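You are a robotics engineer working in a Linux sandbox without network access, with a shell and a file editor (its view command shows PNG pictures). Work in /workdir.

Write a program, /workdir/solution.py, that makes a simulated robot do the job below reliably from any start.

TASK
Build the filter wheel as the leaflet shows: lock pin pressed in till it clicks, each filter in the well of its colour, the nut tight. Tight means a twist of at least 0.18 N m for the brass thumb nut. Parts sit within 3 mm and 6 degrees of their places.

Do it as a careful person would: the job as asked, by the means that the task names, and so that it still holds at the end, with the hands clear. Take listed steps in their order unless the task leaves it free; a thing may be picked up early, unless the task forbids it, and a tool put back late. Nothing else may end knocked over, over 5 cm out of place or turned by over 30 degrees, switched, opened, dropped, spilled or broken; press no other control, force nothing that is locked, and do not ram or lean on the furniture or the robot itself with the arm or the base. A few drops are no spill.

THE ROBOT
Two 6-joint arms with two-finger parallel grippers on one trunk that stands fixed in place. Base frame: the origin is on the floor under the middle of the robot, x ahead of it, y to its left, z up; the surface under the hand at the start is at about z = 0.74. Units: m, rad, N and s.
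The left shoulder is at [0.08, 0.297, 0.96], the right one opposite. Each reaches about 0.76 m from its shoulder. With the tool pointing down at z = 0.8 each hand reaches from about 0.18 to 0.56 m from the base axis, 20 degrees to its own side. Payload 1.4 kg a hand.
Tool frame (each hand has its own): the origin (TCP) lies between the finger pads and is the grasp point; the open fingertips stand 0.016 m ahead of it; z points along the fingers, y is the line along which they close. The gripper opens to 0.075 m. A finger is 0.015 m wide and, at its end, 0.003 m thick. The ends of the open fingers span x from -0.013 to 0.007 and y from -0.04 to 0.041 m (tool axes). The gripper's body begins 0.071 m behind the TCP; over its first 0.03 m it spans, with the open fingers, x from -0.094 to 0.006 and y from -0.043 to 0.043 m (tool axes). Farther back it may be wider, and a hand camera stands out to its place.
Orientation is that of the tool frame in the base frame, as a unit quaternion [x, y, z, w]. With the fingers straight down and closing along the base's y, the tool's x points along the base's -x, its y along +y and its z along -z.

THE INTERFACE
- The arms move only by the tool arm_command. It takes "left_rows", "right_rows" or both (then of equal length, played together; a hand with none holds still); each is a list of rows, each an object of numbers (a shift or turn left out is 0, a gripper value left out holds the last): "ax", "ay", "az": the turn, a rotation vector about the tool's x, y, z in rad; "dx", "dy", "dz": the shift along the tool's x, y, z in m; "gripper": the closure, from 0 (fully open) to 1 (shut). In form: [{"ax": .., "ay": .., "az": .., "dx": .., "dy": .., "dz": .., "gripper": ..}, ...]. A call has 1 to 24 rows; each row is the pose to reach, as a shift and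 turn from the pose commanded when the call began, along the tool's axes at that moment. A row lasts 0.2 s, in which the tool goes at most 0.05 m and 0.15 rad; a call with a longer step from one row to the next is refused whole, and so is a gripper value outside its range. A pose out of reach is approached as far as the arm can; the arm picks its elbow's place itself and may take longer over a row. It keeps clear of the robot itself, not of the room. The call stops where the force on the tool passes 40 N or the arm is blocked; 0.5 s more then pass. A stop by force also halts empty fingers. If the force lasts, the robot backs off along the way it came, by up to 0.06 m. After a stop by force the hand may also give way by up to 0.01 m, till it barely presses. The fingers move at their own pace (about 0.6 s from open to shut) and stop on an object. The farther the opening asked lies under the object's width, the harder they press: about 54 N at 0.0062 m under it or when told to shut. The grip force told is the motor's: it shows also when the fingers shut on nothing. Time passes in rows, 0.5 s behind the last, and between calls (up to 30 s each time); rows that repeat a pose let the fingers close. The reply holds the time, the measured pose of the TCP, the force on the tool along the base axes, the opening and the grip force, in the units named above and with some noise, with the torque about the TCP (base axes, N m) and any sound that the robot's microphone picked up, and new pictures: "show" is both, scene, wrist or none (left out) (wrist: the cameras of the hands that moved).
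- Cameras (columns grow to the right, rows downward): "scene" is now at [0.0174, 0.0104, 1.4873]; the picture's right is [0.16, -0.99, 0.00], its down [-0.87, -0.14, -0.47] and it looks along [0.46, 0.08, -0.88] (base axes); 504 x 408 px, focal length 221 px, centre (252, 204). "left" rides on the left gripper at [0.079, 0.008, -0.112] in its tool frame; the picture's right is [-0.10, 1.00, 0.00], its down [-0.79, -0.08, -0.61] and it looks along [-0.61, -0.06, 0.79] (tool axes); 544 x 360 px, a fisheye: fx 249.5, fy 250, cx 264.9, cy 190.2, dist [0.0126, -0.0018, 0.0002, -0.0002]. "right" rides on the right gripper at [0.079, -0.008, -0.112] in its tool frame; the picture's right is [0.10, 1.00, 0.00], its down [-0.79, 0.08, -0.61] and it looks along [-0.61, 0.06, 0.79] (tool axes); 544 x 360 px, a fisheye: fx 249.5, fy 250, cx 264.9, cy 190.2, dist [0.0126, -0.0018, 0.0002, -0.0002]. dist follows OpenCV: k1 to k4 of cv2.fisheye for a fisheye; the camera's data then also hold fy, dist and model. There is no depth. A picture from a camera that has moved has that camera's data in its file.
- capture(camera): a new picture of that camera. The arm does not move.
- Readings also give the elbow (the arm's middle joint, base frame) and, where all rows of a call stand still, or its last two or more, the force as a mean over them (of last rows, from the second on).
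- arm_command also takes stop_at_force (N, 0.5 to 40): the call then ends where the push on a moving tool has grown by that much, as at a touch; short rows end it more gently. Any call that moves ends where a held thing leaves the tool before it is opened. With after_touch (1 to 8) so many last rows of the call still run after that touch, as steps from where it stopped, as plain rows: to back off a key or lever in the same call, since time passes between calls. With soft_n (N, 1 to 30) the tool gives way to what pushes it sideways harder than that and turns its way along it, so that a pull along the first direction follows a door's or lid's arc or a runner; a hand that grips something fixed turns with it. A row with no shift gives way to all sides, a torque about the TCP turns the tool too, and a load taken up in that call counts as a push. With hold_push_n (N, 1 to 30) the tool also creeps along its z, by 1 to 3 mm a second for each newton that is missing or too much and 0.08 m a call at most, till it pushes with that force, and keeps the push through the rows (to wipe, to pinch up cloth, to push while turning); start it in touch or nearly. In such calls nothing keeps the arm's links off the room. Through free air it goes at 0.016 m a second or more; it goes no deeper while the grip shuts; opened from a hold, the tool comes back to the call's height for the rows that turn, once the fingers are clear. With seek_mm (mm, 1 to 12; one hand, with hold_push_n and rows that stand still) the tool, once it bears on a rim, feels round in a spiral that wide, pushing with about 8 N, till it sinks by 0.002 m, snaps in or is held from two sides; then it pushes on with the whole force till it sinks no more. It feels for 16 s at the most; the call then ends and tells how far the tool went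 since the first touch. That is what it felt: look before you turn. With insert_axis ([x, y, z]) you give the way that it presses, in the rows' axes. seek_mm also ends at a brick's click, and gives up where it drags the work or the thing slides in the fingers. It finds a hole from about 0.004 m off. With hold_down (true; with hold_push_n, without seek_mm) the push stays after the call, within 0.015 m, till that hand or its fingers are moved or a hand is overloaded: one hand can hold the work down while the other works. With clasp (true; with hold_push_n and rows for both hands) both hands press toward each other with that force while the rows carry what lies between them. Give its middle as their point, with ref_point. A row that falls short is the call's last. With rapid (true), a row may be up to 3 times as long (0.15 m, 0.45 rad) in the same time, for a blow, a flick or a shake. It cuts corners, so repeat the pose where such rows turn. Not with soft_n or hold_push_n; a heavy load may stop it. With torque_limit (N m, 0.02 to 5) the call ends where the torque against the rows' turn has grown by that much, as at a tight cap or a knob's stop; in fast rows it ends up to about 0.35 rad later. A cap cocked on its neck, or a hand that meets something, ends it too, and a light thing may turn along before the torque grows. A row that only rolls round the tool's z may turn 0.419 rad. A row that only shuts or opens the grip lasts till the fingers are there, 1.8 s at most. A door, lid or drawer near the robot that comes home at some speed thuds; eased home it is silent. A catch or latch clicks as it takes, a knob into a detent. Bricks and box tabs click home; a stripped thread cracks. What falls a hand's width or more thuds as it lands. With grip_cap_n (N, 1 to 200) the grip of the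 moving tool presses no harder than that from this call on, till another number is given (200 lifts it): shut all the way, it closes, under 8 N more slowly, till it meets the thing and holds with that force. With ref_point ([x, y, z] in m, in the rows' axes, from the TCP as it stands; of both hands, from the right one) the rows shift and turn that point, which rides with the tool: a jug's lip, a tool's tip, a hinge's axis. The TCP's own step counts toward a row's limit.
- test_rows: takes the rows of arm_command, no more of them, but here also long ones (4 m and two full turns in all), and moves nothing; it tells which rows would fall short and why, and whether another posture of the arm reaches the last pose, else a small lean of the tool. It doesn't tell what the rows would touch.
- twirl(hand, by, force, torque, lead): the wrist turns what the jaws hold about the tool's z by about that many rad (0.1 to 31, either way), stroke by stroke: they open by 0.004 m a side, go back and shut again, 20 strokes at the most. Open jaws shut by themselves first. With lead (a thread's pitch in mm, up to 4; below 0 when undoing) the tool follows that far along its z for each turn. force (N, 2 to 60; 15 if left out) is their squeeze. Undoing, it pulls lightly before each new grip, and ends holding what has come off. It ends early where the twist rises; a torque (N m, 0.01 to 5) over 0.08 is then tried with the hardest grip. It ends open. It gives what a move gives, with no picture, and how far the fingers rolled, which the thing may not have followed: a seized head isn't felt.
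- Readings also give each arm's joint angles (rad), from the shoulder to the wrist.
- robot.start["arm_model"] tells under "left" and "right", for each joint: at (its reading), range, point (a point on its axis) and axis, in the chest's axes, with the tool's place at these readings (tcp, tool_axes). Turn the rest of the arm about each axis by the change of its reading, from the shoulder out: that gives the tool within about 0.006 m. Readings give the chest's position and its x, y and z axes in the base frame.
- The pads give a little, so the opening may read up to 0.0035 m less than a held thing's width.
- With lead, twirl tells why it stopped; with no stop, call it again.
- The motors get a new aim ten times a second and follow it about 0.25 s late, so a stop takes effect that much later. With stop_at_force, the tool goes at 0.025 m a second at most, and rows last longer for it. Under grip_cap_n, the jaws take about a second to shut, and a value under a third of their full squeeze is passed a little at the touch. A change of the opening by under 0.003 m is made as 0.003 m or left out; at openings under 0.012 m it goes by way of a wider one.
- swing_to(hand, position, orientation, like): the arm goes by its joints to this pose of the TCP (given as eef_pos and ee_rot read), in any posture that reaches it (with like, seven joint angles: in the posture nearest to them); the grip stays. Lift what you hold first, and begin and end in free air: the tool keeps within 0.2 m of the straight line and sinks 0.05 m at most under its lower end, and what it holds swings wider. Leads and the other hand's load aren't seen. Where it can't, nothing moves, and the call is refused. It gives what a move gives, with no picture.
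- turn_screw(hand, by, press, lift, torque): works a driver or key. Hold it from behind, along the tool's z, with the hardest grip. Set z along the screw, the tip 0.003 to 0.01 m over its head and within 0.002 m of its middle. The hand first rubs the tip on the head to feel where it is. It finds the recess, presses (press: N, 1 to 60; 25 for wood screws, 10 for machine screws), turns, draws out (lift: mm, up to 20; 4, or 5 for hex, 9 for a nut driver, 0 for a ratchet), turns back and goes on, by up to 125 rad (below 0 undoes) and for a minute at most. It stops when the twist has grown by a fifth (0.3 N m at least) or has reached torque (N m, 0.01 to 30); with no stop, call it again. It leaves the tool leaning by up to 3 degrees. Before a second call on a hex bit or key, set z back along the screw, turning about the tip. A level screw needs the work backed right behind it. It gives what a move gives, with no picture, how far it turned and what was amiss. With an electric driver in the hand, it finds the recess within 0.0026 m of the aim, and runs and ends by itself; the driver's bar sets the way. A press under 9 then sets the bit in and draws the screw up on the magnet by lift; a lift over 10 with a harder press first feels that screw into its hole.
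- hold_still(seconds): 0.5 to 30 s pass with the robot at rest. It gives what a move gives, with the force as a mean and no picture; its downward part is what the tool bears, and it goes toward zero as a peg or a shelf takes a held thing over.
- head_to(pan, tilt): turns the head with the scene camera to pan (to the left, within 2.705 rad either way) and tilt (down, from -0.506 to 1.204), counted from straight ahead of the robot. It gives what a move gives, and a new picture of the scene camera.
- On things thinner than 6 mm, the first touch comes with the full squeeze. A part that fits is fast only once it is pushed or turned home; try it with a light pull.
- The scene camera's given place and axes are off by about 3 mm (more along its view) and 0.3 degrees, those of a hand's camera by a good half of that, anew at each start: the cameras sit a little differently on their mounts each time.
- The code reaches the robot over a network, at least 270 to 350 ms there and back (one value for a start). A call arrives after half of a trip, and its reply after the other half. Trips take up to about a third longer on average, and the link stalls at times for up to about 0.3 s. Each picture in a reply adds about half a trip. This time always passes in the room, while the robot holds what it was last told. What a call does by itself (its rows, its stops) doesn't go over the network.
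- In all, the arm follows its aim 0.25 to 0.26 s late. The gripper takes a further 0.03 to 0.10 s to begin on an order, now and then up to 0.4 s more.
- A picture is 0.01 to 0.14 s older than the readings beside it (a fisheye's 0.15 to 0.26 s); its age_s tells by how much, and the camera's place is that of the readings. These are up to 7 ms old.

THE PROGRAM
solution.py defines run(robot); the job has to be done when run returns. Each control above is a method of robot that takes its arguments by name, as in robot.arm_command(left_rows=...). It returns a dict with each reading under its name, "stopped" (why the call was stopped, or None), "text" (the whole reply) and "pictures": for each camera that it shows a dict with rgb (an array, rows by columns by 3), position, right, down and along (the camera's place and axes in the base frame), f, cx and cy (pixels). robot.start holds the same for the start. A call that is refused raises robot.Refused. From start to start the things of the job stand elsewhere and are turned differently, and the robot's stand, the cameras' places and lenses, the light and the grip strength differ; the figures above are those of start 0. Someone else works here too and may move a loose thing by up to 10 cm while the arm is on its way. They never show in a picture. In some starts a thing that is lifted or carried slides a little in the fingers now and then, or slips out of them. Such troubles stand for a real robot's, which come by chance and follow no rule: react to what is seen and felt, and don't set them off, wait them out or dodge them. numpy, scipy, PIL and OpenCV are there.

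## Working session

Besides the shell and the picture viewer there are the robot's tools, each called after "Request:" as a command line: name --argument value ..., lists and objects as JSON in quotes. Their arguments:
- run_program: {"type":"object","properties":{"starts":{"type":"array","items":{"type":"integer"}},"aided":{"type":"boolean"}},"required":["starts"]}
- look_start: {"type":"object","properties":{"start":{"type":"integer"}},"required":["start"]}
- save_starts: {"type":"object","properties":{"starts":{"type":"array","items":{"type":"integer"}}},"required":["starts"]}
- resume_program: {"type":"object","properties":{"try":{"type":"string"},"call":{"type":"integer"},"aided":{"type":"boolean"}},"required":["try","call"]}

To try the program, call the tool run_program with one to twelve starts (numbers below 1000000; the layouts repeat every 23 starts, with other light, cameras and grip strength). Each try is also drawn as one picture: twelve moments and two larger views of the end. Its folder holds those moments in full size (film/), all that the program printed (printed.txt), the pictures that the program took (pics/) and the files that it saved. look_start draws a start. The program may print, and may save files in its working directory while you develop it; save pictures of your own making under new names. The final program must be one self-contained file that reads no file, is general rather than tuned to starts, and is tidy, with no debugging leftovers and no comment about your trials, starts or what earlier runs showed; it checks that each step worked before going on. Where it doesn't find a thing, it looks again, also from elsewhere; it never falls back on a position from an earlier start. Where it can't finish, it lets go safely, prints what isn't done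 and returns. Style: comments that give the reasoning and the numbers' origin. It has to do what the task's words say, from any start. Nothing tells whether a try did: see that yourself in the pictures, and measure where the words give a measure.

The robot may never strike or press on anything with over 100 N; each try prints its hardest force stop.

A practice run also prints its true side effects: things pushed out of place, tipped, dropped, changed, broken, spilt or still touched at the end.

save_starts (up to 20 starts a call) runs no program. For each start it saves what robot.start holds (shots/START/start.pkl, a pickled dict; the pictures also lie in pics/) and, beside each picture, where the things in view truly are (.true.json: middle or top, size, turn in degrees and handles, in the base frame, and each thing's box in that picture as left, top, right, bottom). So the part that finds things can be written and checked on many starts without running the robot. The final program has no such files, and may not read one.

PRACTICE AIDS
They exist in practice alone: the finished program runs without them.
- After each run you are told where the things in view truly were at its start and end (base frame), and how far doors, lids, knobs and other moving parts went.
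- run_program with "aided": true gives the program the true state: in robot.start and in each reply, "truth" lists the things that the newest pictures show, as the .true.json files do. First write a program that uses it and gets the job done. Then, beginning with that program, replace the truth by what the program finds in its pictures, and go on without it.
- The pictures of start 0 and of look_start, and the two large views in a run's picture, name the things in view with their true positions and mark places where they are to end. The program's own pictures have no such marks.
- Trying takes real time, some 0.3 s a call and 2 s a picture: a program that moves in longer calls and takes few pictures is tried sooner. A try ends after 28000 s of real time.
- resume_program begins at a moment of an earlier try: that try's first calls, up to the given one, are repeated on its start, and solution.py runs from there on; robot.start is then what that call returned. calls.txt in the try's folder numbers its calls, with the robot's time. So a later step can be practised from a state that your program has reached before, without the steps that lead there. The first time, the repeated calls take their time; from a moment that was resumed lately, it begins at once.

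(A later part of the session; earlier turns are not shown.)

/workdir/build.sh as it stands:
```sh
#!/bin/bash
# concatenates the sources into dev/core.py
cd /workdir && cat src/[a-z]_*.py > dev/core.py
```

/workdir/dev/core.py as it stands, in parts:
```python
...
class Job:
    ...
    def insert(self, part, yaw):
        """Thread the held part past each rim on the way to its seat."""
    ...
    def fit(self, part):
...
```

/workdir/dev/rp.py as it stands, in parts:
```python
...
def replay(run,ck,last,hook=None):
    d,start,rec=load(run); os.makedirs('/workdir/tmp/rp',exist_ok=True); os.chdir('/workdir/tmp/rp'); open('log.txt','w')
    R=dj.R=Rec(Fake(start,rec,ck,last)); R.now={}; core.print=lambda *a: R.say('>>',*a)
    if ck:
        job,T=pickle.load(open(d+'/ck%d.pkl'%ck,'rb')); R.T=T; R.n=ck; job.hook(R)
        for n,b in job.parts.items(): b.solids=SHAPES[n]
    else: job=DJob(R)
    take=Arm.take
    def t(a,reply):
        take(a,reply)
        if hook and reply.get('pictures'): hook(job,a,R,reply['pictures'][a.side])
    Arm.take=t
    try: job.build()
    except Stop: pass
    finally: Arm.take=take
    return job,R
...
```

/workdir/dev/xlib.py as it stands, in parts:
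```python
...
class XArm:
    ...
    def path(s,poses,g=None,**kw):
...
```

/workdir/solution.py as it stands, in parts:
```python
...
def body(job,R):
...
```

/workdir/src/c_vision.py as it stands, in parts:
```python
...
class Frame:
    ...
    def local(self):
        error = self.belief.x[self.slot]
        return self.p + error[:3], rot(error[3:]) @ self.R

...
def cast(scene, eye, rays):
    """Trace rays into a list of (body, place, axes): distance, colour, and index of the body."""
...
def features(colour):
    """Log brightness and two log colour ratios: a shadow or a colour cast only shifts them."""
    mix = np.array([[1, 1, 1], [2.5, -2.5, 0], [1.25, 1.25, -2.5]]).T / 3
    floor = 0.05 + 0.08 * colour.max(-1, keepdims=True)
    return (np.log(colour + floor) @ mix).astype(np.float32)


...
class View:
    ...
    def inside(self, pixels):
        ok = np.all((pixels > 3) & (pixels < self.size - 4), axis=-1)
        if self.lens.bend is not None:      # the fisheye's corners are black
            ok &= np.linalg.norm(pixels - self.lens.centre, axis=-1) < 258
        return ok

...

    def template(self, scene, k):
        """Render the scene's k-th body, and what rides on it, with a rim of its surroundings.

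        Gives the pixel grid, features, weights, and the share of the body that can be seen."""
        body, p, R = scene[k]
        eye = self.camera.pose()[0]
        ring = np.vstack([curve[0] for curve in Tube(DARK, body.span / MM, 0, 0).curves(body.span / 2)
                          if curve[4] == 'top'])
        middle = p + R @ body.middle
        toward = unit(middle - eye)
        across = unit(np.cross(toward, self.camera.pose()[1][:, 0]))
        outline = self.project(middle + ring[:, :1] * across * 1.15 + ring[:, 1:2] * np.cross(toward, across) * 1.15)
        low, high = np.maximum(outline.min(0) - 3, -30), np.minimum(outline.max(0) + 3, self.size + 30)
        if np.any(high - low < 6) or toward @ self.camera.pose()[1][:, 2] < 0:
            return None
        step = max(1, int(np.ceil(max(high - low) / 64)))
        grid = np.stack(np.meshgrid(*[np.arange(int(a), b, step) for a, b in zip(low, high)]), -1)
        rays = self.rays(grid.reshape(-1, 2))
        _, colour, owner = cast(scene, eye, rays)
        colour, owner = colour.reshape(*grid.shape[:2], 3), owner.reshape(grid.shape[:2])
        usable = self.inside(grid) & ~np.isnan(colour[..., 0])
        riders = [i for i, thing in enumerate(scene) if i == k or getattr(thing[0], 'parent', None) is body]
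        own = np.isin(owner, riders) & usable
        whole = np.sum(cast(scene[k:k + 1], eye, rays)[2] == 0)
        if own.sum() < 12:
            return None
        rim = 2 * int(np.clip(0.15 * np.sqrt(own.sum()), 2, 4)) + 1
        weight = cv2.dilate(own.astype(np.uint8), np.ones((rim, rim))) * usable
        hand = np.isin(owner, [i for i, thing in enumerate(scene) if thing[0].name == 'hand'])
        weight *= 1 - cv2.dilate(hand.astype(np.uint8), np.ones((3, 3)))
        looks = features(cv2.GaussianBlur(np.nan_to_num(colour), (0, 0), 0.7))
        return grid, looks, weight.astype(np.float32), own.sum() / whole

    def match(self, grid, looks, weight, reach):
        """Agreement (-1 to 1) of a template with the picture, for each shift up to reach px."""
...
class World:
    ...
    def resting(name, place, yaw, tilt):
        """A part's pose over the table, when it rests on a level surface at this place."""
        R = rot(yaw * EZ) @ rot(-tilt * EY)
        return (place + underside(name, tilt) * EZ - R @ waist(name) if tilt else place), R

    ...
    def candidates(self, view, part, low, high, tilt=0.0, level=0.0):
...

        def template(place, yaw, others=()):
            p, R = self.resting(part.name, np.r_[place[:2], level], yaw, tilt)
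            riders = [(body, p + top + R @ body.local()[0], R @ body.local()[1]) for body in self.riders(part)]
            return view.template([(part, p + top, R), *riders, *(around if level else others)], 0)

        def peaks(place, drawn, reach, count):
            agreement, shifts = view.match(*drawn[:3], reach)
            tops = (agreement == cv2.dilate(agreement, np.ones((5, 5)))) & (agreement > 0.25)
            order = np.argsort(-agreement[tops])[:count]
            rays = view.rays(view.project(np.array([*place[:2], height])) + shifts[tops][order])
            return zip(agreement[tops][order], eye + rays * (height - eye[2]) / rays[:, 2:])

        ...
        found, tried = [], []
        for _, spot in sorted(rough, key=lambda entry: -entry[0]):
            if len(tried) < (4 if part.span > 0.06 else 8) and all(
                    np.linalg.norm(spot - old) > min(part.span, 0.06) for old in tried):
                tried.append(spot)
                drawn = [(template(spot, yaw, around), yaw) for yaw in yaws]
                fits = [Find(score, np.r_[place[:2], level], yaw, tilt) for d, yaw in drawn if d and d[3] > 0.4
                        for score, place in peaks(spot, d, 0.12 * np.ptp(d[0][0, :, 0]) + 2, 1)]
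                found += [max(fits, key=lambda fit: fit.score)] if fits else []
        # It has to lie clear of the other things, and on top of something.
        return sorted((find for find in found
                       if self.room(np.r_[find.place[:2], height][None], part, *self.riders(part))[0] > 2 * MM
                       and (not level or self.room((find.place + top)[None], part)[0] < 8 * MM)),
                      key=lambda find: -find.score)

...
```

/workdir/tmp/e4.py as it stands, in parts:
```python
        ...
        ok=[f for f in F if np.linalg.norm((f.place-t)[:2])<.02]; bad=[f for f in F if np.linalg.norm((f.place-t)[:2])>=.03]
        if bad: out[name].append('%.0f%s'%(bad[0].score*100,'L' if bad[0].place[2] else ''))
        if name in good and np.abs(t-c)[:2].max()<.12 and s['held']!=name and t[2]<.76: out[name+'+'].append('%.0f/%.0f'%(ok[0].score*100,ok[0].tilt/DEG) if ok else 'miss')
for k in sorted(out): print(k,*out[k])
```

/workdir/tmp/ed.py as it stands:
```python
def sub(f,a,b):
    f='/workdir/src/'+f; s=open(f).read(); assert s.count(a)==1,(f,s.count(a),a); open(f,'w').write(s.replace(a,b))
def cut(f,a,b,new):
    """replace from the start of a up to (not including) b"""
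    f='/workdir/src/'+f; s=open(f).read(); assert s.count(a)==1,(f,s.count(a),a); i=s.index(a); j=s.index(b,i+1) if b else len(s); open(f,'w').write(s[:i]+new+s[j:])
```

```bash
cd /workdir && grep -n "def template" -A32 src/c_vision.py | sed -n 14,33p >/dev/null; python - <<'E'
import sys; sys.path.insert(0,'/workdir/tmp')
from ed import *
V='c_vision.py'
sub(V,'''        _, colour, owner = cast(scene, eye, rays)
        colour, owner = colour.reshape(*grid.shape[:2], 3), owner.reshape(grid.shape[:2])
        usable = self.inside(grid) & ~np.isnan(colour[..., 0])
''','''        _, colour, owner = cast(scene, eye, rays)
        owner = owner.reshape(grid.shape[:2])
        usable = self.inside(grid) & ~np.isnan(colour[:, 0]).reshape(owner.shape)
''')
sub(V,'''        looks = features(cv2.GaussianBlur(np.nan_to_num(colour), (0, 0), 0.7))
''','''        if absent:
            colour = cast([thing for i, thing in enumerate(scene) if i not in riders], eye, rays)[1]
        looks = features(cv2.GaussianBlur(np.nan_to_num(colour, nan=0.1).reshape(*owner.shape, 3), (0, 0), 0.7))
''')
sub(V,"def template(self, scene, k):","def template(self, scene, k, absent=False):")
sub(V,'''with a rim of its surroundings.

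''','''with a rim of its surroundings;
        or, if absent, the same patch without it.

''')
cut(V,"        def template(place, yaw, others=()):","        def peaks",'''        def template(place, yaw, others=(), absent=False):
            p, R = self.resting(part.name, np.r_[place[:2], level], yaw, tilt)
            riders = [(body, p + top + R @ body.local()[0], R @ body.local()[1]) for body in self.riders(part)]
            return view.template([(part, p + top, R), *riders, *(around if level else others)], 0, absent)

        def weigh(find):
            """Known things may look like the part: only what it explains beyond them counts."""
            drawn = [template(find.place, find.yaw, around, absent) for absent in (False, True)]
            present, absent = (view.match(*d[:3], 2)[0].max() if d else 0 for d in drawn)
            return find._replace(score=present - max(absent, 0) ** 2)

''')
sub(V,"found += [max(fits, key=lambda fit: fit.score)] if fits else []","found += [weigh(max(fits, key=lambda fit: fit.score))] if fits else []")
E
./build.sh; sed -i "s/if ok else 'miss')/if ok else 'miss%s:%d'%(s['run'][9:],s['n']))/; s/out\[name\].append('%.0f%s'%(bad\[0\].score\*100,'L' if bad\[0\].place\[2\] else ''))/out[name].append('%.0f%s%s'%(bad[0].score*100,'L' if bad[0].place[2] else '','(%s:%d)'%(s['run'][9:],s['n'])*int(bad[0].score>.55)))/" tmp/e4.py; export OMP_NUM_THREADS=1; python tmp/e4.py 1 > tmp/o1 & python tmp/e4.py 2 > tmp/o2; wait; cat tmp/o1 tmp/o2
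```

```text
collar -17 37L -41 43L -5L 30 -6 27 71(10:224)
diffuser -5 15L 48 46 44L 18 15 40 34
keeper 19 29
nut -21L -2L 37 47L 36L 35 3 31 62(10:224)
nut+ miss10:204 miss10:224
pin -28L -20L -41L -4L -9L 27 -6L
pin+ 84/90
red -17L 4L 38 57L(16:92) 18L 35 59(2:120) 56(10:204) 53
turret 39 -5L 1 -11L -10L -5L -20L
turret+ 80/0
washer -18L 14L 47 39L 45L 14 1L 39 35
washer+ 85/0 38/90
collar -22L 3L 46 -25L -20L -7L 31L 29 1
diffuser 26 -2L 23L 23 19L 1L 44 55(5:38) 31
diffuser+ 86/0
nut 24L 2L 30L -13L -9L -17L -19L 31 7
pin -1L -10L 0L -35L 28L -31L 0L -37L -30L
red 12 -5L 32L 16L -11L 12L 34 44 -1L
red+ miss5:38 96/0
turret -3L -22L -8L -13L -4L -13L -8L -13L -22L
washer 30 -10 30 19 35L -2L 50 15 28
washer+ miss16:15
```

```bash
cd /workdir && ls && cat build.sh && wc -l src/*.py && cat solution.py | head -30 && cat dev/dj.py
```

```text
L
build.sh
dev
pics
runs
shots
solution.py
src
start0
tmp
tools_view.py
#!/bin/bash
# concatenates the sources into dev/core.py
cd /workdir && cat src/[a-z]_*.py > dev/core.py
  169 src/a_geom.py
  213 src/b_shapes.py
  661 src/c_vision.py
  184 src/d_arm.py
  198 src/e_plan.py
  439 src/f_job.py
 1864 total
import sys; sys.path.insert(0,'/workdir/dev')
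from dj import *
def body(job,R):
    job.world.survey(job.overview()); arm=job.use(job.arms[0]); lamp=job.lamp
    top=lamp.point(np.array([-50,40,38])*MM); R.say('top',top)
    def rep(tag,aim):
        p,A=arm.chain.forward(aim)[:2]; r=arm.reply; q=arm.chain.forward(arm.hand.q)
        R.say(tag,'lag %.0f deg %.1f'%(np.linalg.norm(p-q[0])*1e3,np.linalg.norm(rotvec(A@q[1].T))/DEG),'dq',aim-arm.hand.q,'F',r['left_ft_force'],'tcp',(q[0]*1e3).round(0),r['stopped'] and 'STOP')
    for ln,dy,step,rows in((55,0,1,2),(55,0,4,6),(35,0,2,3),(20,0,2,3),(35,60,2,3)):
        A=attitude(heading(top-arm.chain.shoulder)+dy*DEG,ln*DEG); p=top-A@lowest(hull(0),A)
        if arm.hand.joints_for(p,A)[1]<0: R.say('no',ln); continue
        arm.travel(p+.03*EZ,A,opening=0); job.lower(arm.line(p+.004*EZ,A),p,A); R.say('lean',ln,dy)
        for f in np.arange(4,38,step):
            aim=arm.pushing(arm.hand.q,-f*EZ); last=arm.hand.q.copy(); a0=arm.aim
            try: arm.send(list(np.linspace(arm.aim,aim,rows+1)[1:]))
            except Trouble as e: R.say('  prev lag %.0f deg %.1f'%(np.linalg.norm(arm.chain.forward(a0)[0]-arm.chain.forward(last)[0])*1e3,np.linalg.norm(rotvec(arm.chain.forward(a0)[1]@arm.chain.forward(last)[1].T))/DEG),'dq',a0-last,Fp); arm.hand.q=last; rep('  F%d %s'%(f,str(e)[:60]),aim); arm.hand.q=arm.aim.copy(); break
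            Fp=arm.reply['left_ft_force']
        else: rep('  full',aim)
        arm.send(arm.paced([arm.hand.q],.02)); arm.rise(.03)
def run(robot): go(robot,None,body)
"""Dev harness: runs the Job with logging against the truth."""
from dv import *
import core,traceback,os
class Rec(Log):
    def __getattr__(s,name):
        fn=Log.__getattr__(s,name)
        def call(**kw):
            r=fn(**kw)
            s.rec.append((s.n,name,kw,{k:({c:{a:b for a,b in p.items() if a!='rgb'} for c,p in v.items()} if k=='pictures' and v else v) for k,v in r.items()}))
            return r
        return call
R=None
def err(part):
    t=R.now.get(part.name)
    return '-' if t is None else '%s'%((centre(part)-t['c'])*1e3).round(1)
def rel(job,part):
    T=R.T; n=part.name
    if n not in R.now or 'lamp' not in T: return '-'
    return '%s t%d'%((rot(-T['lamp']['yaw']*DEG*EZ)@(T[n]['c']-T['lamp']['c']*[1,1,0]-TABLE*EZ-MID[n]*MM*EZ)*1e3-SEATS[n][0]*1e3).round(1),T[n]['tilt'])
def tilt(part): return np.arccos(np.clip(part.pose()[1][2,2],-1,1))/DEG
def lean(arm): z=arm.hand.pose()[1]; return np.arcsin(z[:,2]@np.cross(z[:,1],EZ))/DEG
class DJob(Job):
    def tell(s,tag,part): R.say('  %s #%d bel %s t%.0f true %s agr %.2f lamp %.2f'%(tag,R.n,(s.offset(part)*1e3).round(1),tilt(part),rel(s,part),s.arm.seen.get(part.name,-1),s.arm.seen.get('lamp',-1)))
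    def fit(s,part):
        s.save(); R.say('FIT',part.name,'#%d'%R.n,'err',((centre(part)-R.T[part.name]['c'])*1e3).round(0) if part.known and part.name in R.T else part.known); return Job.fit(s,part)
    def confirm(s,part):
        if part is not s.lamp or s.arm.seen.get('lamp',1)<.5: R.say('  confirm #%d'%R.n,part.name,'%.2f'%s.arm.seen.get(part.name,-1),err(part))
        Job.confirm(s,part)
    def pick(s,part,leg):
        R.say(' pick',leg.arm.side,'merit %.1f'%leg.merit,'tilt %.0f>%.0f'%(leg.start.tilt/DEG,leg.end.tilt/DEG),'to',leg.end.middle); Job.pick(s,part,leg)
        R.say('  lifted #%d lean %.0f open %.1f agr %.2f err %s tilt %.0f true %s'%(R.n,lean(s.arm),s.arm.hand.opening*1e3,s.arm.seen.get(part.name,-1),err(part),tilt(part),R.T.get(part.name,{}).get('tilt')))
    def lower(s,*a,**k):
        if s.arm.held: s.tell('above',s.arm.held)
        Job.lower(s,*a,**k)
        if s.arm.held: s.tell('lower',s.arm.held)
    def seated(s,part): ok=Job.seated(s,part); s.tell('seated %s'%ok,part); return ok
    def locate(s,part): R.say(' LOCATE',part.name,R.T.get(part.name)); Job.locate(s,part); R.say(' located',err(part),'tilt %.0f'%tilt(part),R.T.get(part.name))
    def inspect(s,part,find): R.say('  inspect #%d'%R.n,find); return Job.inspect(s,part,find)
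    def slide(s,part,way): R.say(' SLIDE',way[0].side,way[2],R.T.get(part.name)); Job.slide(s,part,way); R.say('  slid',err(part),R.T.get(part.name))
    def recover(s,t): R.say('RECOVER #%d'%R.n,t); Job.recover(s,t)
    def align_turret(s):
        s.save(); Job.align_turret(s); R.say(' aligned #%d true'%R.n,R.T['turret']['yaw']-R.T['lamp']['yaw'] if 'turret' in R.T else '')
    def tighten_nut(s): s.save(); Job.tighten_nut(s)
    def release(s):
        a=s.arm
        if a.held.name=='nut': R.say('  nut #%d twist %.2f z %.1f true %s'%(R.n,a.reply[a.side+'_ft_torque'][2],a.held.pose()[0][2]*1e3-740,R.T.get('nut',{}).get('z')))
        return Job.release(s)
    def press_pin(s):
        n=R.n; ok=Job.press_pin(s); s.tell('press %s %d'%(ok,R.n-n),s.arm.held); return ok
    def save(s):
        s.hook(None); pickle.dump((s,R.T),open('ck%d.pkl'%R.n,'wb')); s.hook(R)
    def hook(s,r):
        s.robot=r
        for a in s.arms: a.robot=r
def go(robot,ck=None,body=None):
    global R
    import shutil; shutil.copy(core.__file__,"core_used.py"); R=Rec(robot); t0=time.time(); core.print=lambda *a: R.say('>>',*a); res='ok'
    if ck:
        job,T=pickle.load(open(ck,'rb')); R.T={**T,**R.T}; R.now={}; R.n=int(ck.split('ck')[-1][:-4]); job.hook(R)
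    else: R.now={}; job=DJob(R)
    try:
        if body: body(job,R)
        else: job.build()
    except Trouble as e: res='TROUBLE %s'%e
    except Exception: res='EXC'; R.say(traceback.format_exc())
    try:
        for a in job.arms:
            if not a.held: a.park()
        R.head_to(pan=.15,tilt=1.0)
    except Exception: pass
    pickle.dump((robot.start,R.rec),open('rec.pkl','wb'))
    R.say('END',res,'done',len(job.done),'calls',R.n,'real %.0f'%(time.time()-t0),'|',*['%s %s'%(n[:3],rel(job,job.parts[n])) for n in SEATS if n in R.now])
    print(res,len(job.done))
```

```bash
cd /workdir && cat src/a_geom.py src/b_shapes.py
```

```text
import itertools
from collections import namedtuple

import cv2
import numpy as np
from scipy.optimize import linear_sum_assignment
from scipy.spatial.transform import Rotation

MM = 1e-3
DEG = np.pi / 180
TABLE = 0.74
EX, EY, EZ = np.eye(3)
DOWN = np.diag([-1.0, 1.0, -1.0])       # fingers straight down, closing along the base's y


class Trouble(Exception):
    """A step did not work out."""


class Lost(Trouble):
    """A part is not where it was believed to be."""

    def __init__(self, part):
        super().__init__(f'the {part.name} is not where it was')
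        self.part = part


# ---------------------------------------------------------------- geometry

def rot(vector):
    return cv2.Rodrigues(np.asarray(vector, float))[0]


def rotvec(R):
    return Rotation.from_matrix(R).as_rotvec()


def unit(v):
    return v / (np.linalg.norm(v, axis=-1, keepdims=True) + 1e-12)


def skew(v):
    return np.array([[0, -v[2], v[1]], [v[2], 0, -v[0]], [-v[1], v[0], 0]])


def wrap(angle):
    return (angle + np.pi) % (2 * np.pi) - np.pi


def heading(v):
    return np.arctan2(v[1], v[0])


def pitch(v):
    return np.arctan2(v[0], v[2])


def polar(radius, angle, z=0.0):
    return np.array([radius * np.cos(angle), radius * np.sin(angle), z])


def attitude(yaw, lean):
    """Tool axes for fingers that lean from the vertical toward the direction yaw.

    With a positive lean the hand's camera is on the low side."""
    return rot(yaw * EZ) @ rot(-lean * EY) @ DOWN


class Lens:
    """Pinhole or OpenCV fisheye projection, in the camera's axes."""

    def __init__(self, picture):
        self.f = np.array([picture['f'], picture.get('fy', picture['f'])], float)
        self.centre = np.array([picture['cx'], picture['cy']], float)
        self.bend = None if picture.get('dist') is None else [*picture['dist'][::-1], 1.0]

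    def project(self, points):
        if self.bend is None:
            return points[..., :2] / np.maximum(points[..., 2:], MM) * self.f + self.centre
        off = np.linalg.norm(points[..., :2], axis=-1, keepdims=True) + 1e-12
        angle = np.arctan2(off, points[..., 2:])
        return points[..., :2] * angle * np.polyval(self.bend, angle ** 2) / off * self.f + self.centre

    def rays(self, pixels):
        flat = (pixels - self.centre) / self.f
        off = np.linalg.norm(flat, axis=-1, keepdims=True) + 1e-12
        if self.bend is None:
            angle = np.arctan(off)
        else:
            angle = off
            for _ in range(3):
                angle = off / np.polyval(self.bend, angle ** 2)
        return np.concatenate([flat / off * np.sin(angle), np.cos(angle)], -1)


class Chain:
    """Kinematics of one arm, from robot.start['arm_model']."""

    JOINTS = [0, 1, 3, 4, 5, 6]         # the third of the seven readings is no real joint
    BEND = 0.36     # with a straighter elbow its friction would read as the 40 N that stop a call
    # Measured on the arms: each joint's stiffness in N m/rad, and how far its aim must lead before
    # it breaks loose, in rad, signed so that a shake of all of them barely moves the tool.
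    STIFF = np.array([40, 80, 80, 10, 10, 8])
    STICK = np.array([4, 12, -12, 8, 5, 5]) * 1e-3

    def __init__(self, start, side):
        model = start['arm_model'][side]
        origin, axes = np.array(start['chest position']), np.array(start['chest axes']).T
        self.home = np.array(model['at'])[self.JOINTS]
        self.low, self.high = np.array(model['range'])[self.JOINTS].T
        self.points = np.array(model['point'])[self.JOINTS] @ axes.T + origin
        self.axes = unit(np.array(model['axis'])[self.JOINTS] @ axes.T)
        self.tcp = axes @ model['tcp'] + origin
        self.tool = Rotation.from_matrix(axes @ np.array(model['tool_axes']).T).as_matrix()
        self.shoulder = self.points[0]
        rest = self.home.copy()
        rest[0] -= heading(np.cross(self.axes[1], EZ)) / self.axes[0, 2]
        rest[4] -= np.arcsin(self.axes[5] @ self.axes[3]) / (np.cross(self.axes[4], self.axes[5]) @ self.axes[3])
        rest[5] = 0
        p, R, J, points = self.forward(rest)
        axes = J[3:].T
        wrist = points[5] + axes[5] * (axes[5] @ (points[4] - points[5]))
        self.rest = rest, R, axes, points, wrist, R.T @ (wrist - p)

    def forward(self, q):
        """Tool place, tool axes, 6 x 6 Jacobian, and a point on each joint's axis."""
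        R, shift = np.eye(3), np.zeros(3)
        axes, points = np.empty((6, 3)), np.empty((6, 3))
        for i in range(6):
            axes[i], points[i] = R @ self.axes[i], R @ self.points[i] + shift
            R = R @ rot(self.axes[i] * (q[i] - self.home[i]))
            shift = points[i] - R @ self.points[i]
        p = R @ self.tcp + shift
        return p, R @ self.tool, np.hstack([np.cross(axes, p - points), axes]).T, points

    def inverse(self, p, R, bend=BEND):
        """Joint angles, elbow up, for a tool pose, and their margin: how far they are from a stop
        in rad, or from the end of the reach in dm; negative if the pose is out of reach.

        The arm is a base turn, three pitch joints in one plane, and a yaw and a roll joint whose
        axes meet. All is reckoned from a rest pose that has that plane along the base's x."""
        rest, tool, axes, points, wrist, in_tool = self.rest
        target = p + R @ in_tool - self.shoulder
        back = rot(-heading(target) * EZ)
        turn = back @ R @ tool.T
        roll_axis = turn @ axes[5]
        swivel = np.arcsin(np.clip(roll_axis[1] / np.cross(axes[4], axes[5])[1], -1, 1))
        dip = wrap(pitch(roll_axis) - pitch(axes[5]))
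        roll = cv2.Rodrigues(rot(-swivel * axes[4]) @ rot(-dip * EY) @ turn)[0].ravel() @ axes[5]
        span = back @ target + self.shoulder - rot(dip * EY) @ (wrist - points[3]) - points[1]
        upper, fore = points[2] - points[1], points[3] - points[2]
        a, b, c = (np.hypot(v[0], v[2]) for v in (upper, fore, span))
        spare = np.sqrt(a * a + b * b + 2 * a * b * np.cos(bend)) - c
        c += min(spare, 0)
        lift, drop = np.arccos(np.clip([(a * a + c * c - b * b) / (2 * a * c),
                                        (b * b + c * c - a * a) / (2 * b * c)], -1, 1))
        first, second = pitch(span) - lift - pitch(upper), pitch(span) + drop - pitch(fore)
        q = rest + [heading(target) * axes[0, 2], first, second - first, dip - second, swivel, roll]
        return q, min(10 * spare, np.min(q - self.low), np.min(self.high - q))

    def loads(self, q):
        """Each joint's torque from 1 kg at the elbow, at the wrist and in the hand, in N m."""
        p, R, J, points = self.forward(q)
        torque = np.zeros(6)
        for place, carriers in ((points[2], 2), (points[3], 3), (p + R @ [-0.04, 0, -0.13], 6)):
            moments = np.cross(place - points[:carriers], -9.81 * EZ)
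            torque[:carriers] += np.sum(J[3:, :carriers].T * moments, axis=1)
        return torque


# ---------------------------------------------------------------- shapes
#
# Sizes are in mm, each part with its origin in the middle of its underside. They are the
# parts' own, as measured with the hand cameras. Colours are linear RGB over the table's.

BLACK, GREY, STEEL = (0.05, 0.05, 0.05), (0.38, 0.4, 0.46), (1.3, 1.33, 1.4)
WHITE, BRASS, SLATE = (1.9, 1.95, 2.05), (0.6, 0.36, 0.04), (0.115, 0.125, 0.155)
GLOW, DARK = (1.7, 1.5, 0.7), (0.08, 0.08, 0.08)
TINTS = {'purple': (0.4, 0.13, 0.85), 'blue': (0.085, 0.31, 1.25), 'green': (0.07, 0.65, 0.19),
         'yellow': (1.6, 1.18, 0.06), 'orange': (1.6, 0.48, 0.07), 'red': (1.18, 0.08, 0.075)}
# The wells lie on a 52 mm circle, at these angles from the turret's tab.
WELLS = {name: polar(52 * MM, angle * DEG) for name, angle in
         dict(purple=210, blue=150, green=90, yellow=30, orange=330, red=270).items()}
WINDOW = np.array([0, -52, 38]) * MM
SOCKET = np.array([88, 0, 38]) * MM


class Tube:
    """An upright cylinder, perhaps with holes (x, y, radius) right through it."""

    def __init__(self, colour, radius, low, high, at=(0, 0), bore=0, holes=(), bevel=0.0,
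                 edges='top foot wall bore'):
        self.colour, self.edges = np.array(colour), edges.split()
        self.radius, self.low, self.high, self.bevel = np.array([radius, low, high, bevel]) * MM
        self.at, self.bore = np.array([*at[:2], 0]) * MM, bore * MM
        self.holes = [np.array(hole) * MM for hole in ([(*at[:2], bore)] if bore else holes)]
        self.middle = self.at + EZ * (self.low + self.high) / 2
        self.span = np.hypot(self.radius, (self.high - self.low) / 2)

    @staticmethod
    def chord(origin, rays, x, y, radius):
        """Where rays enter and leave an endless upright cylinder (NaN for a miss)."""
        offset, flat = origin[:2] - (x, y), rays[:, :2]
        a, b = np.sum(flat * flat, axis=1) + 1e-12, flat @ offset
        square = b * b - a * (offset @ offset - radius ** 2)
        root = np.sqrt(np.where(square > 0, square, np.nan))
        return (-b - root) / a, (-b + root) / a

    def hit(self, origin, rays):
        """Distance along each ray (inf for a miss) and the surface's normal there."""
        faces = (np.array([[self.low], [self.high]]) - origin[2]) / (rays[:, 2] + 1e-12)
        enter, leave = self.chord(origin, rays, *self.at[:2], self.radius)
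        near, far = np.maximum(enter, faces.min(0)), np.minimum(leave, faces.max(0))
        outward = (origin + near[:, None] * rays - self.at) * [1, 1, 0] / self.radius
        normals = np.where((near > enter)[:, None], -np.sign(rays[:, 2:]) * EZ, outward)
        for hole in self.holes:
            enter, leave = self.chord(origin, rays, *hole)
            inside = (enter < near) & (near < leave)
            near = np.where(inside, leave, near)
            normals[inside] = -0.8 * EZ     # little light gets into a hole
        return np.where((near < far) & (near > 0), near, np.inf), normals

    def curves(self, step):
        """Edges as (points, tangents, outward directions, radius of rounding)."""
        rims = (('top', self.radius - self.bevel, self.high - self.bevel, 1, 1, self.bevel),
                ('foot', self.radius - self.bevel, self.low + self.bevel, 1, -1, self.bevel),
                ('bore', self.bore, self.high, -1, 1, 0))
        for name, radius, z, out, up, rounding in rims:
            if name in self.edges and radius > 0:
                count = int(np.clip(2 * np.pi * radius / step, 8, 80))
                angles = (np.arange(count) + 0.5) * 2 * np.pi / count
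                radial = np.c_[np.cos(angles), np.sin(angles), 0 * angles]
                yield (self.at + radius * radial + z * EZ, np.cross(EZ, radial),
                       unit(out * radial + up * EZ), rounding, name)
        if 'wall' in self.edges:
            for sense in (1, -1):
                yield line(self.at + (self.low + self.bevel) * EZ,
                           self.at + (self.high - self.bevel) * EZ, step, None, self.radius,
                           'wall', sense)

    def gap(self, points):
        """Distance of points from the solid, holes not counted; negative inside."""
        out = np.linalg.norm((points - self.at)[:, :2], axis=1) - self.radius
        up = np.maximum(self.low - points[:, 2], points[:, 2] - self.high)
        return np.hypot(np.maximum(out, 0), np.maximum(up, 0)) + np.minimum(np.maximum(out, up), 0)


def line(a, b, step, outward, rounding, name, sense=1):
    count = int(np.clip(np.linalg.norm(b - a) / step, 1, 30))
    points = a + np.outer((np.arange(count) + 0.5) / count, b - a)
    tangents = np.tile(sense * unit(b - a), (count, 1))
    return points, tangents, None if outward is None else np.tile(outward, (count, 1)), rounding, name


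class Block:
    """A convex solid: all points with normal . point <= offset for each (normal, offset)."""

    def __init__(self, colour, planes, middle, span, lines=()):
        planes = np.array(planes, float)
        planes /= np.linalg.norm(planes[:, :3], axis=1, keepdims=True)
        self.colour, self.normals, self.offsets = np.array(colour), planes[:, :3], planes[:, 3] * MM
        self.middle, self.span, self.lines = np.array(middle) * MM, span * MM, lines

    def hit(self, origin, rays):
        slope = rays @ self.normals.T + 1e-12
        reach = (self.offsets - self.normals @ origin) / slope
        entries = np.where(slope < 0, reach, -np.inf)
        near, far = entries.max(1), np.where(slope > 0, reach, np.inf).min(1)
        return np.where((near < far) & (near > 0), near, np.inf), self.normals[entries.argmax(1)]

    def curves(self, step):
        for k, (a, b, outward, rounding) in enumerate(self.lines):
            yield line(np.array(a) * MM, np.array(b) * MM, step, unit(np.array(outward, float)),
                       rounding * MM, k)

    def gap(self, points):
        beyond = points @ self.normals.T - self.offsets
        return beyond.max(1)


def box(colour, low, high, rounding=None):
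    """An upright box; with a radius of rounding its twelve edges can be fitted to a picture."""
    low, high = np.array(low, float), np.array(high, float)
    middle, half, lines = (low + high) / 2, (high - low) / 2, []
    if rounding is not None:
        for axis, signs in itertools.product(range(3), itertools.product((-1, 1), repeat=2)):
            outward, along = np.insert(signs, axis, 0), np.eye(3)[axis] * (half[axis] - 2 * rounding)
            centre = middle + outward * (half - rounding)
            lines.append((centre - along, centre + along, outward, rounding))
    planes = np.vstack([np.c_[np.eye(3), high], -np.c_[np.eye(3), low]])
    return Block(colour, planes, middle, np.linalg.norm(half), lines)


def cell(tint):
    return [Tube(BLACK, 15.95, 0, 14.8, bevel=0.3),
            Tube(tint, 15.96, 5, 10.8, edges='top'),
            Tube(tint, 13.05, 14.8, 15.1, edges='top')]


def leaflet():
    """An A3 sheet that leans back by 30 degrees, with its pictures as dark patches."""
    up, back = np.array([0.5, 0, 0.866]), np.array([0.866, 0, -0.5])

    def patch(shade, left, right, low, high, proud=0.3, deep=0):
        planes = [(*up, high), (*-up, -low), (*EY, -left), (*-EY, right), (*-back, proud), (*back, deep)]
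        middle = up * (low + high) / 2 - EY * (left + right) / 2
        return Block((shade,) * 3, planes, middle, np.hypot(right - left, high - low) / 2 + deep)

    return [patch(1.4, -212, 212, 0, 303, proud=0, deep=6),
            patch(0.2, -145, -60, 22, 72), patch(0.25, 62, 142, 9, 74),
            patch(0.5, -190, -120, 105, 148), patch(0.55, -102, 199, 92, 130),
            patch(0.15, -194, -117, 193, 237), patch(0.5, -93, 172, 190, 232),
            patch(0.6, -206, 0, 272, 292)]


SHAPES = {
    'floor': [box((np.nan,) * 3, (-1500, -1500, -2), (0, 1500, -1))],   # masks what lies off the table
    'leaflet': leaflet(),
    'lamp': [box(SLATE, (-100, -88, 1.4), (104, 88, 38), rounding=4),
             Tube(STEEL, 22.1, 38, 41, at=WINDOW / MM, bore=18.5, edges='top'),
             Tube(GLOW, 18.5, 38, 38.2, at=WINDOW / MM, edges=''),
             Tube(WHITE, 8.85, 38, 51, at=SOCKET / MM, bore=3.1, edges='top wall bore'),
             Tube(SLATE, 5, 38, 86, edges=''),
             Tube(GREY, 3, 86, 104, edges='')],
    'turret': [Tube(GREY, 78, 0.4, 4.2, holes=[(*well[:2] / MM, 14) for well in WELLS.values()],
                    edges='top foot'),
               Tube(GREY, 10.5, 0.4, 4.1, at=SOCKET / MM, bore=3.5, edges='top foot'),
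               Tube(GREY, 15, 4.2, 34, bore=5.5, edges='top wall bore'),
               *[Tube(TINTS[name], 20.4, 4.2, 9, at=well / MM, bore=16.5, edges='top foot bore')
                 for name, well in WELLS.items()]],
    'collar': [Tube(BRASS, 12, 0, 14, bore=5.5, bevel=0.3, edges='top foot wall')],
    'diffuser': [Tube(WHITE, 17.7, 0, 11.9, edges='top')],
    'pin': [Tube(TINTS['red'], 7, 14, 34, bevel=0.8), Tube(GREY, 2.5, 0, 14, edges='wall')],
    'holder': [Tube(SLATE, 24, 0, 2.5, edges='top foot'), Tube(SLATE, 20, 2.5, 20, bore=4, edges='top wall')],
    **{name: cell(tint) for name, tint in TINTS.items()},
    'keeper': [Tube(BLACK, 39.1, 0, 2, bore=15.5, edges='top foot'), Tube(BLACK, 19.5, 2, 14, bore=15.5)],
    'washer': [Tube(WHITE, 17.85, 0, 10, bore=3.4, edges='top bore')],
    'nut': [Tube(BRASS, 14.1, 4, 15, bore=3.1, bevel=0.3, edges='top wall bore'),
            Tube(BRASS, 8.5, 0, 4, bore=3.1, edges='')],
}

# The diameter that the jaws take, and from where to where along the axis; how far above the part's
# underside the fingers must end, to clear the rims around its seat (mm); its weight (N).
Grip = namedtuple('Grip', 'width low high clear weight')
GRIPS = {name: Grip(*np.array(sizes) * MM, weight) for name, (*sizes, weight) in dict(
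    collar=(24, 0, 14, 2, 0.4), diffuser=(35.4, 0, 12, 4, 0.15), turret=(30, 4, 34, 12, 0.9),
    pin=(14, 14, 34, 17, 0.05), keeper=(39, 2, 14, 3.5, 0.2), washer=(35.7, 0, 10, 1, 0.6),
    nut=(28, 4, 15, 3, 0.6), **dict.fromkeys(TINTS, (32, 0, 15, 6, 0.1))).items()}
TWINS = [('collar', 'nut'), ('diffuser', 'washer'), tuple(TINTS)]     # parts of like shape


def waist(name):
    return (GRIPS[name].low + GRIPS[name].high) / 2 * EZ


def axis_of(yaw, tilt):
    return rot(yaw * EZ) @ rot(-tilt * EY) @ EZ


def underside(name, tilt):
    """How far a tilted part reaches below the middle of its gripped length."""
    return max(solid.radius * abs(np.sin(tilt)) + (waist(name)[2] - z) * np.cos(tilt)
               for solid in SHAPES[name] for z in (solid.low, solid.high))


def hand_shape(opening):
    """The two wedge fingers and the gripper's body, in the tool's axes."""
    solids, half = [], opening / 2 / MM
    for s in (-1, 1):
        common = [(1, 0, 0, 6.6), (0, -s, 0, -half), (0, 0, 1, 16.8), (0, 0, -1, 75),
                  (-1, 0, 0.895, 19.3), (0, s, 0, half + 24)]
        corners = [(-34, 1.1, -16.5), (-6.9, -0.5, 13.8), (6, 0, 16.85), (6.6, 2.7, 17.1),
                   (6.65, 7.67, -11.2), (6.8, 20.4, -42)]
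        corners = [(x, s * (half + y), z) for x, y, z in corners]
        outline = [(a, b, out, 0) for a, b, out in
                   zip(corners, corners[1:], [(0, -s, 0), (0, -s, 0), EZ, (0, s, 0), (0, s, 0)])]
        middle = (-30, s * (half + 10), -35)
        solids += [Block(DARK, common + [(0, s, 0.176, half + 5.7)], middle, 70, outline),
                   Block(DARK, common + [(0, s, 0.412, half + 3.1)], middle, 70)]
    # The body is marked as of unknown colour, which masks it in the pictures.
    return solids + [box((np.nan,) * 3, (-94, -max(half + 30, 55), -200), (9, max(half + 30, 55), -57))]
```

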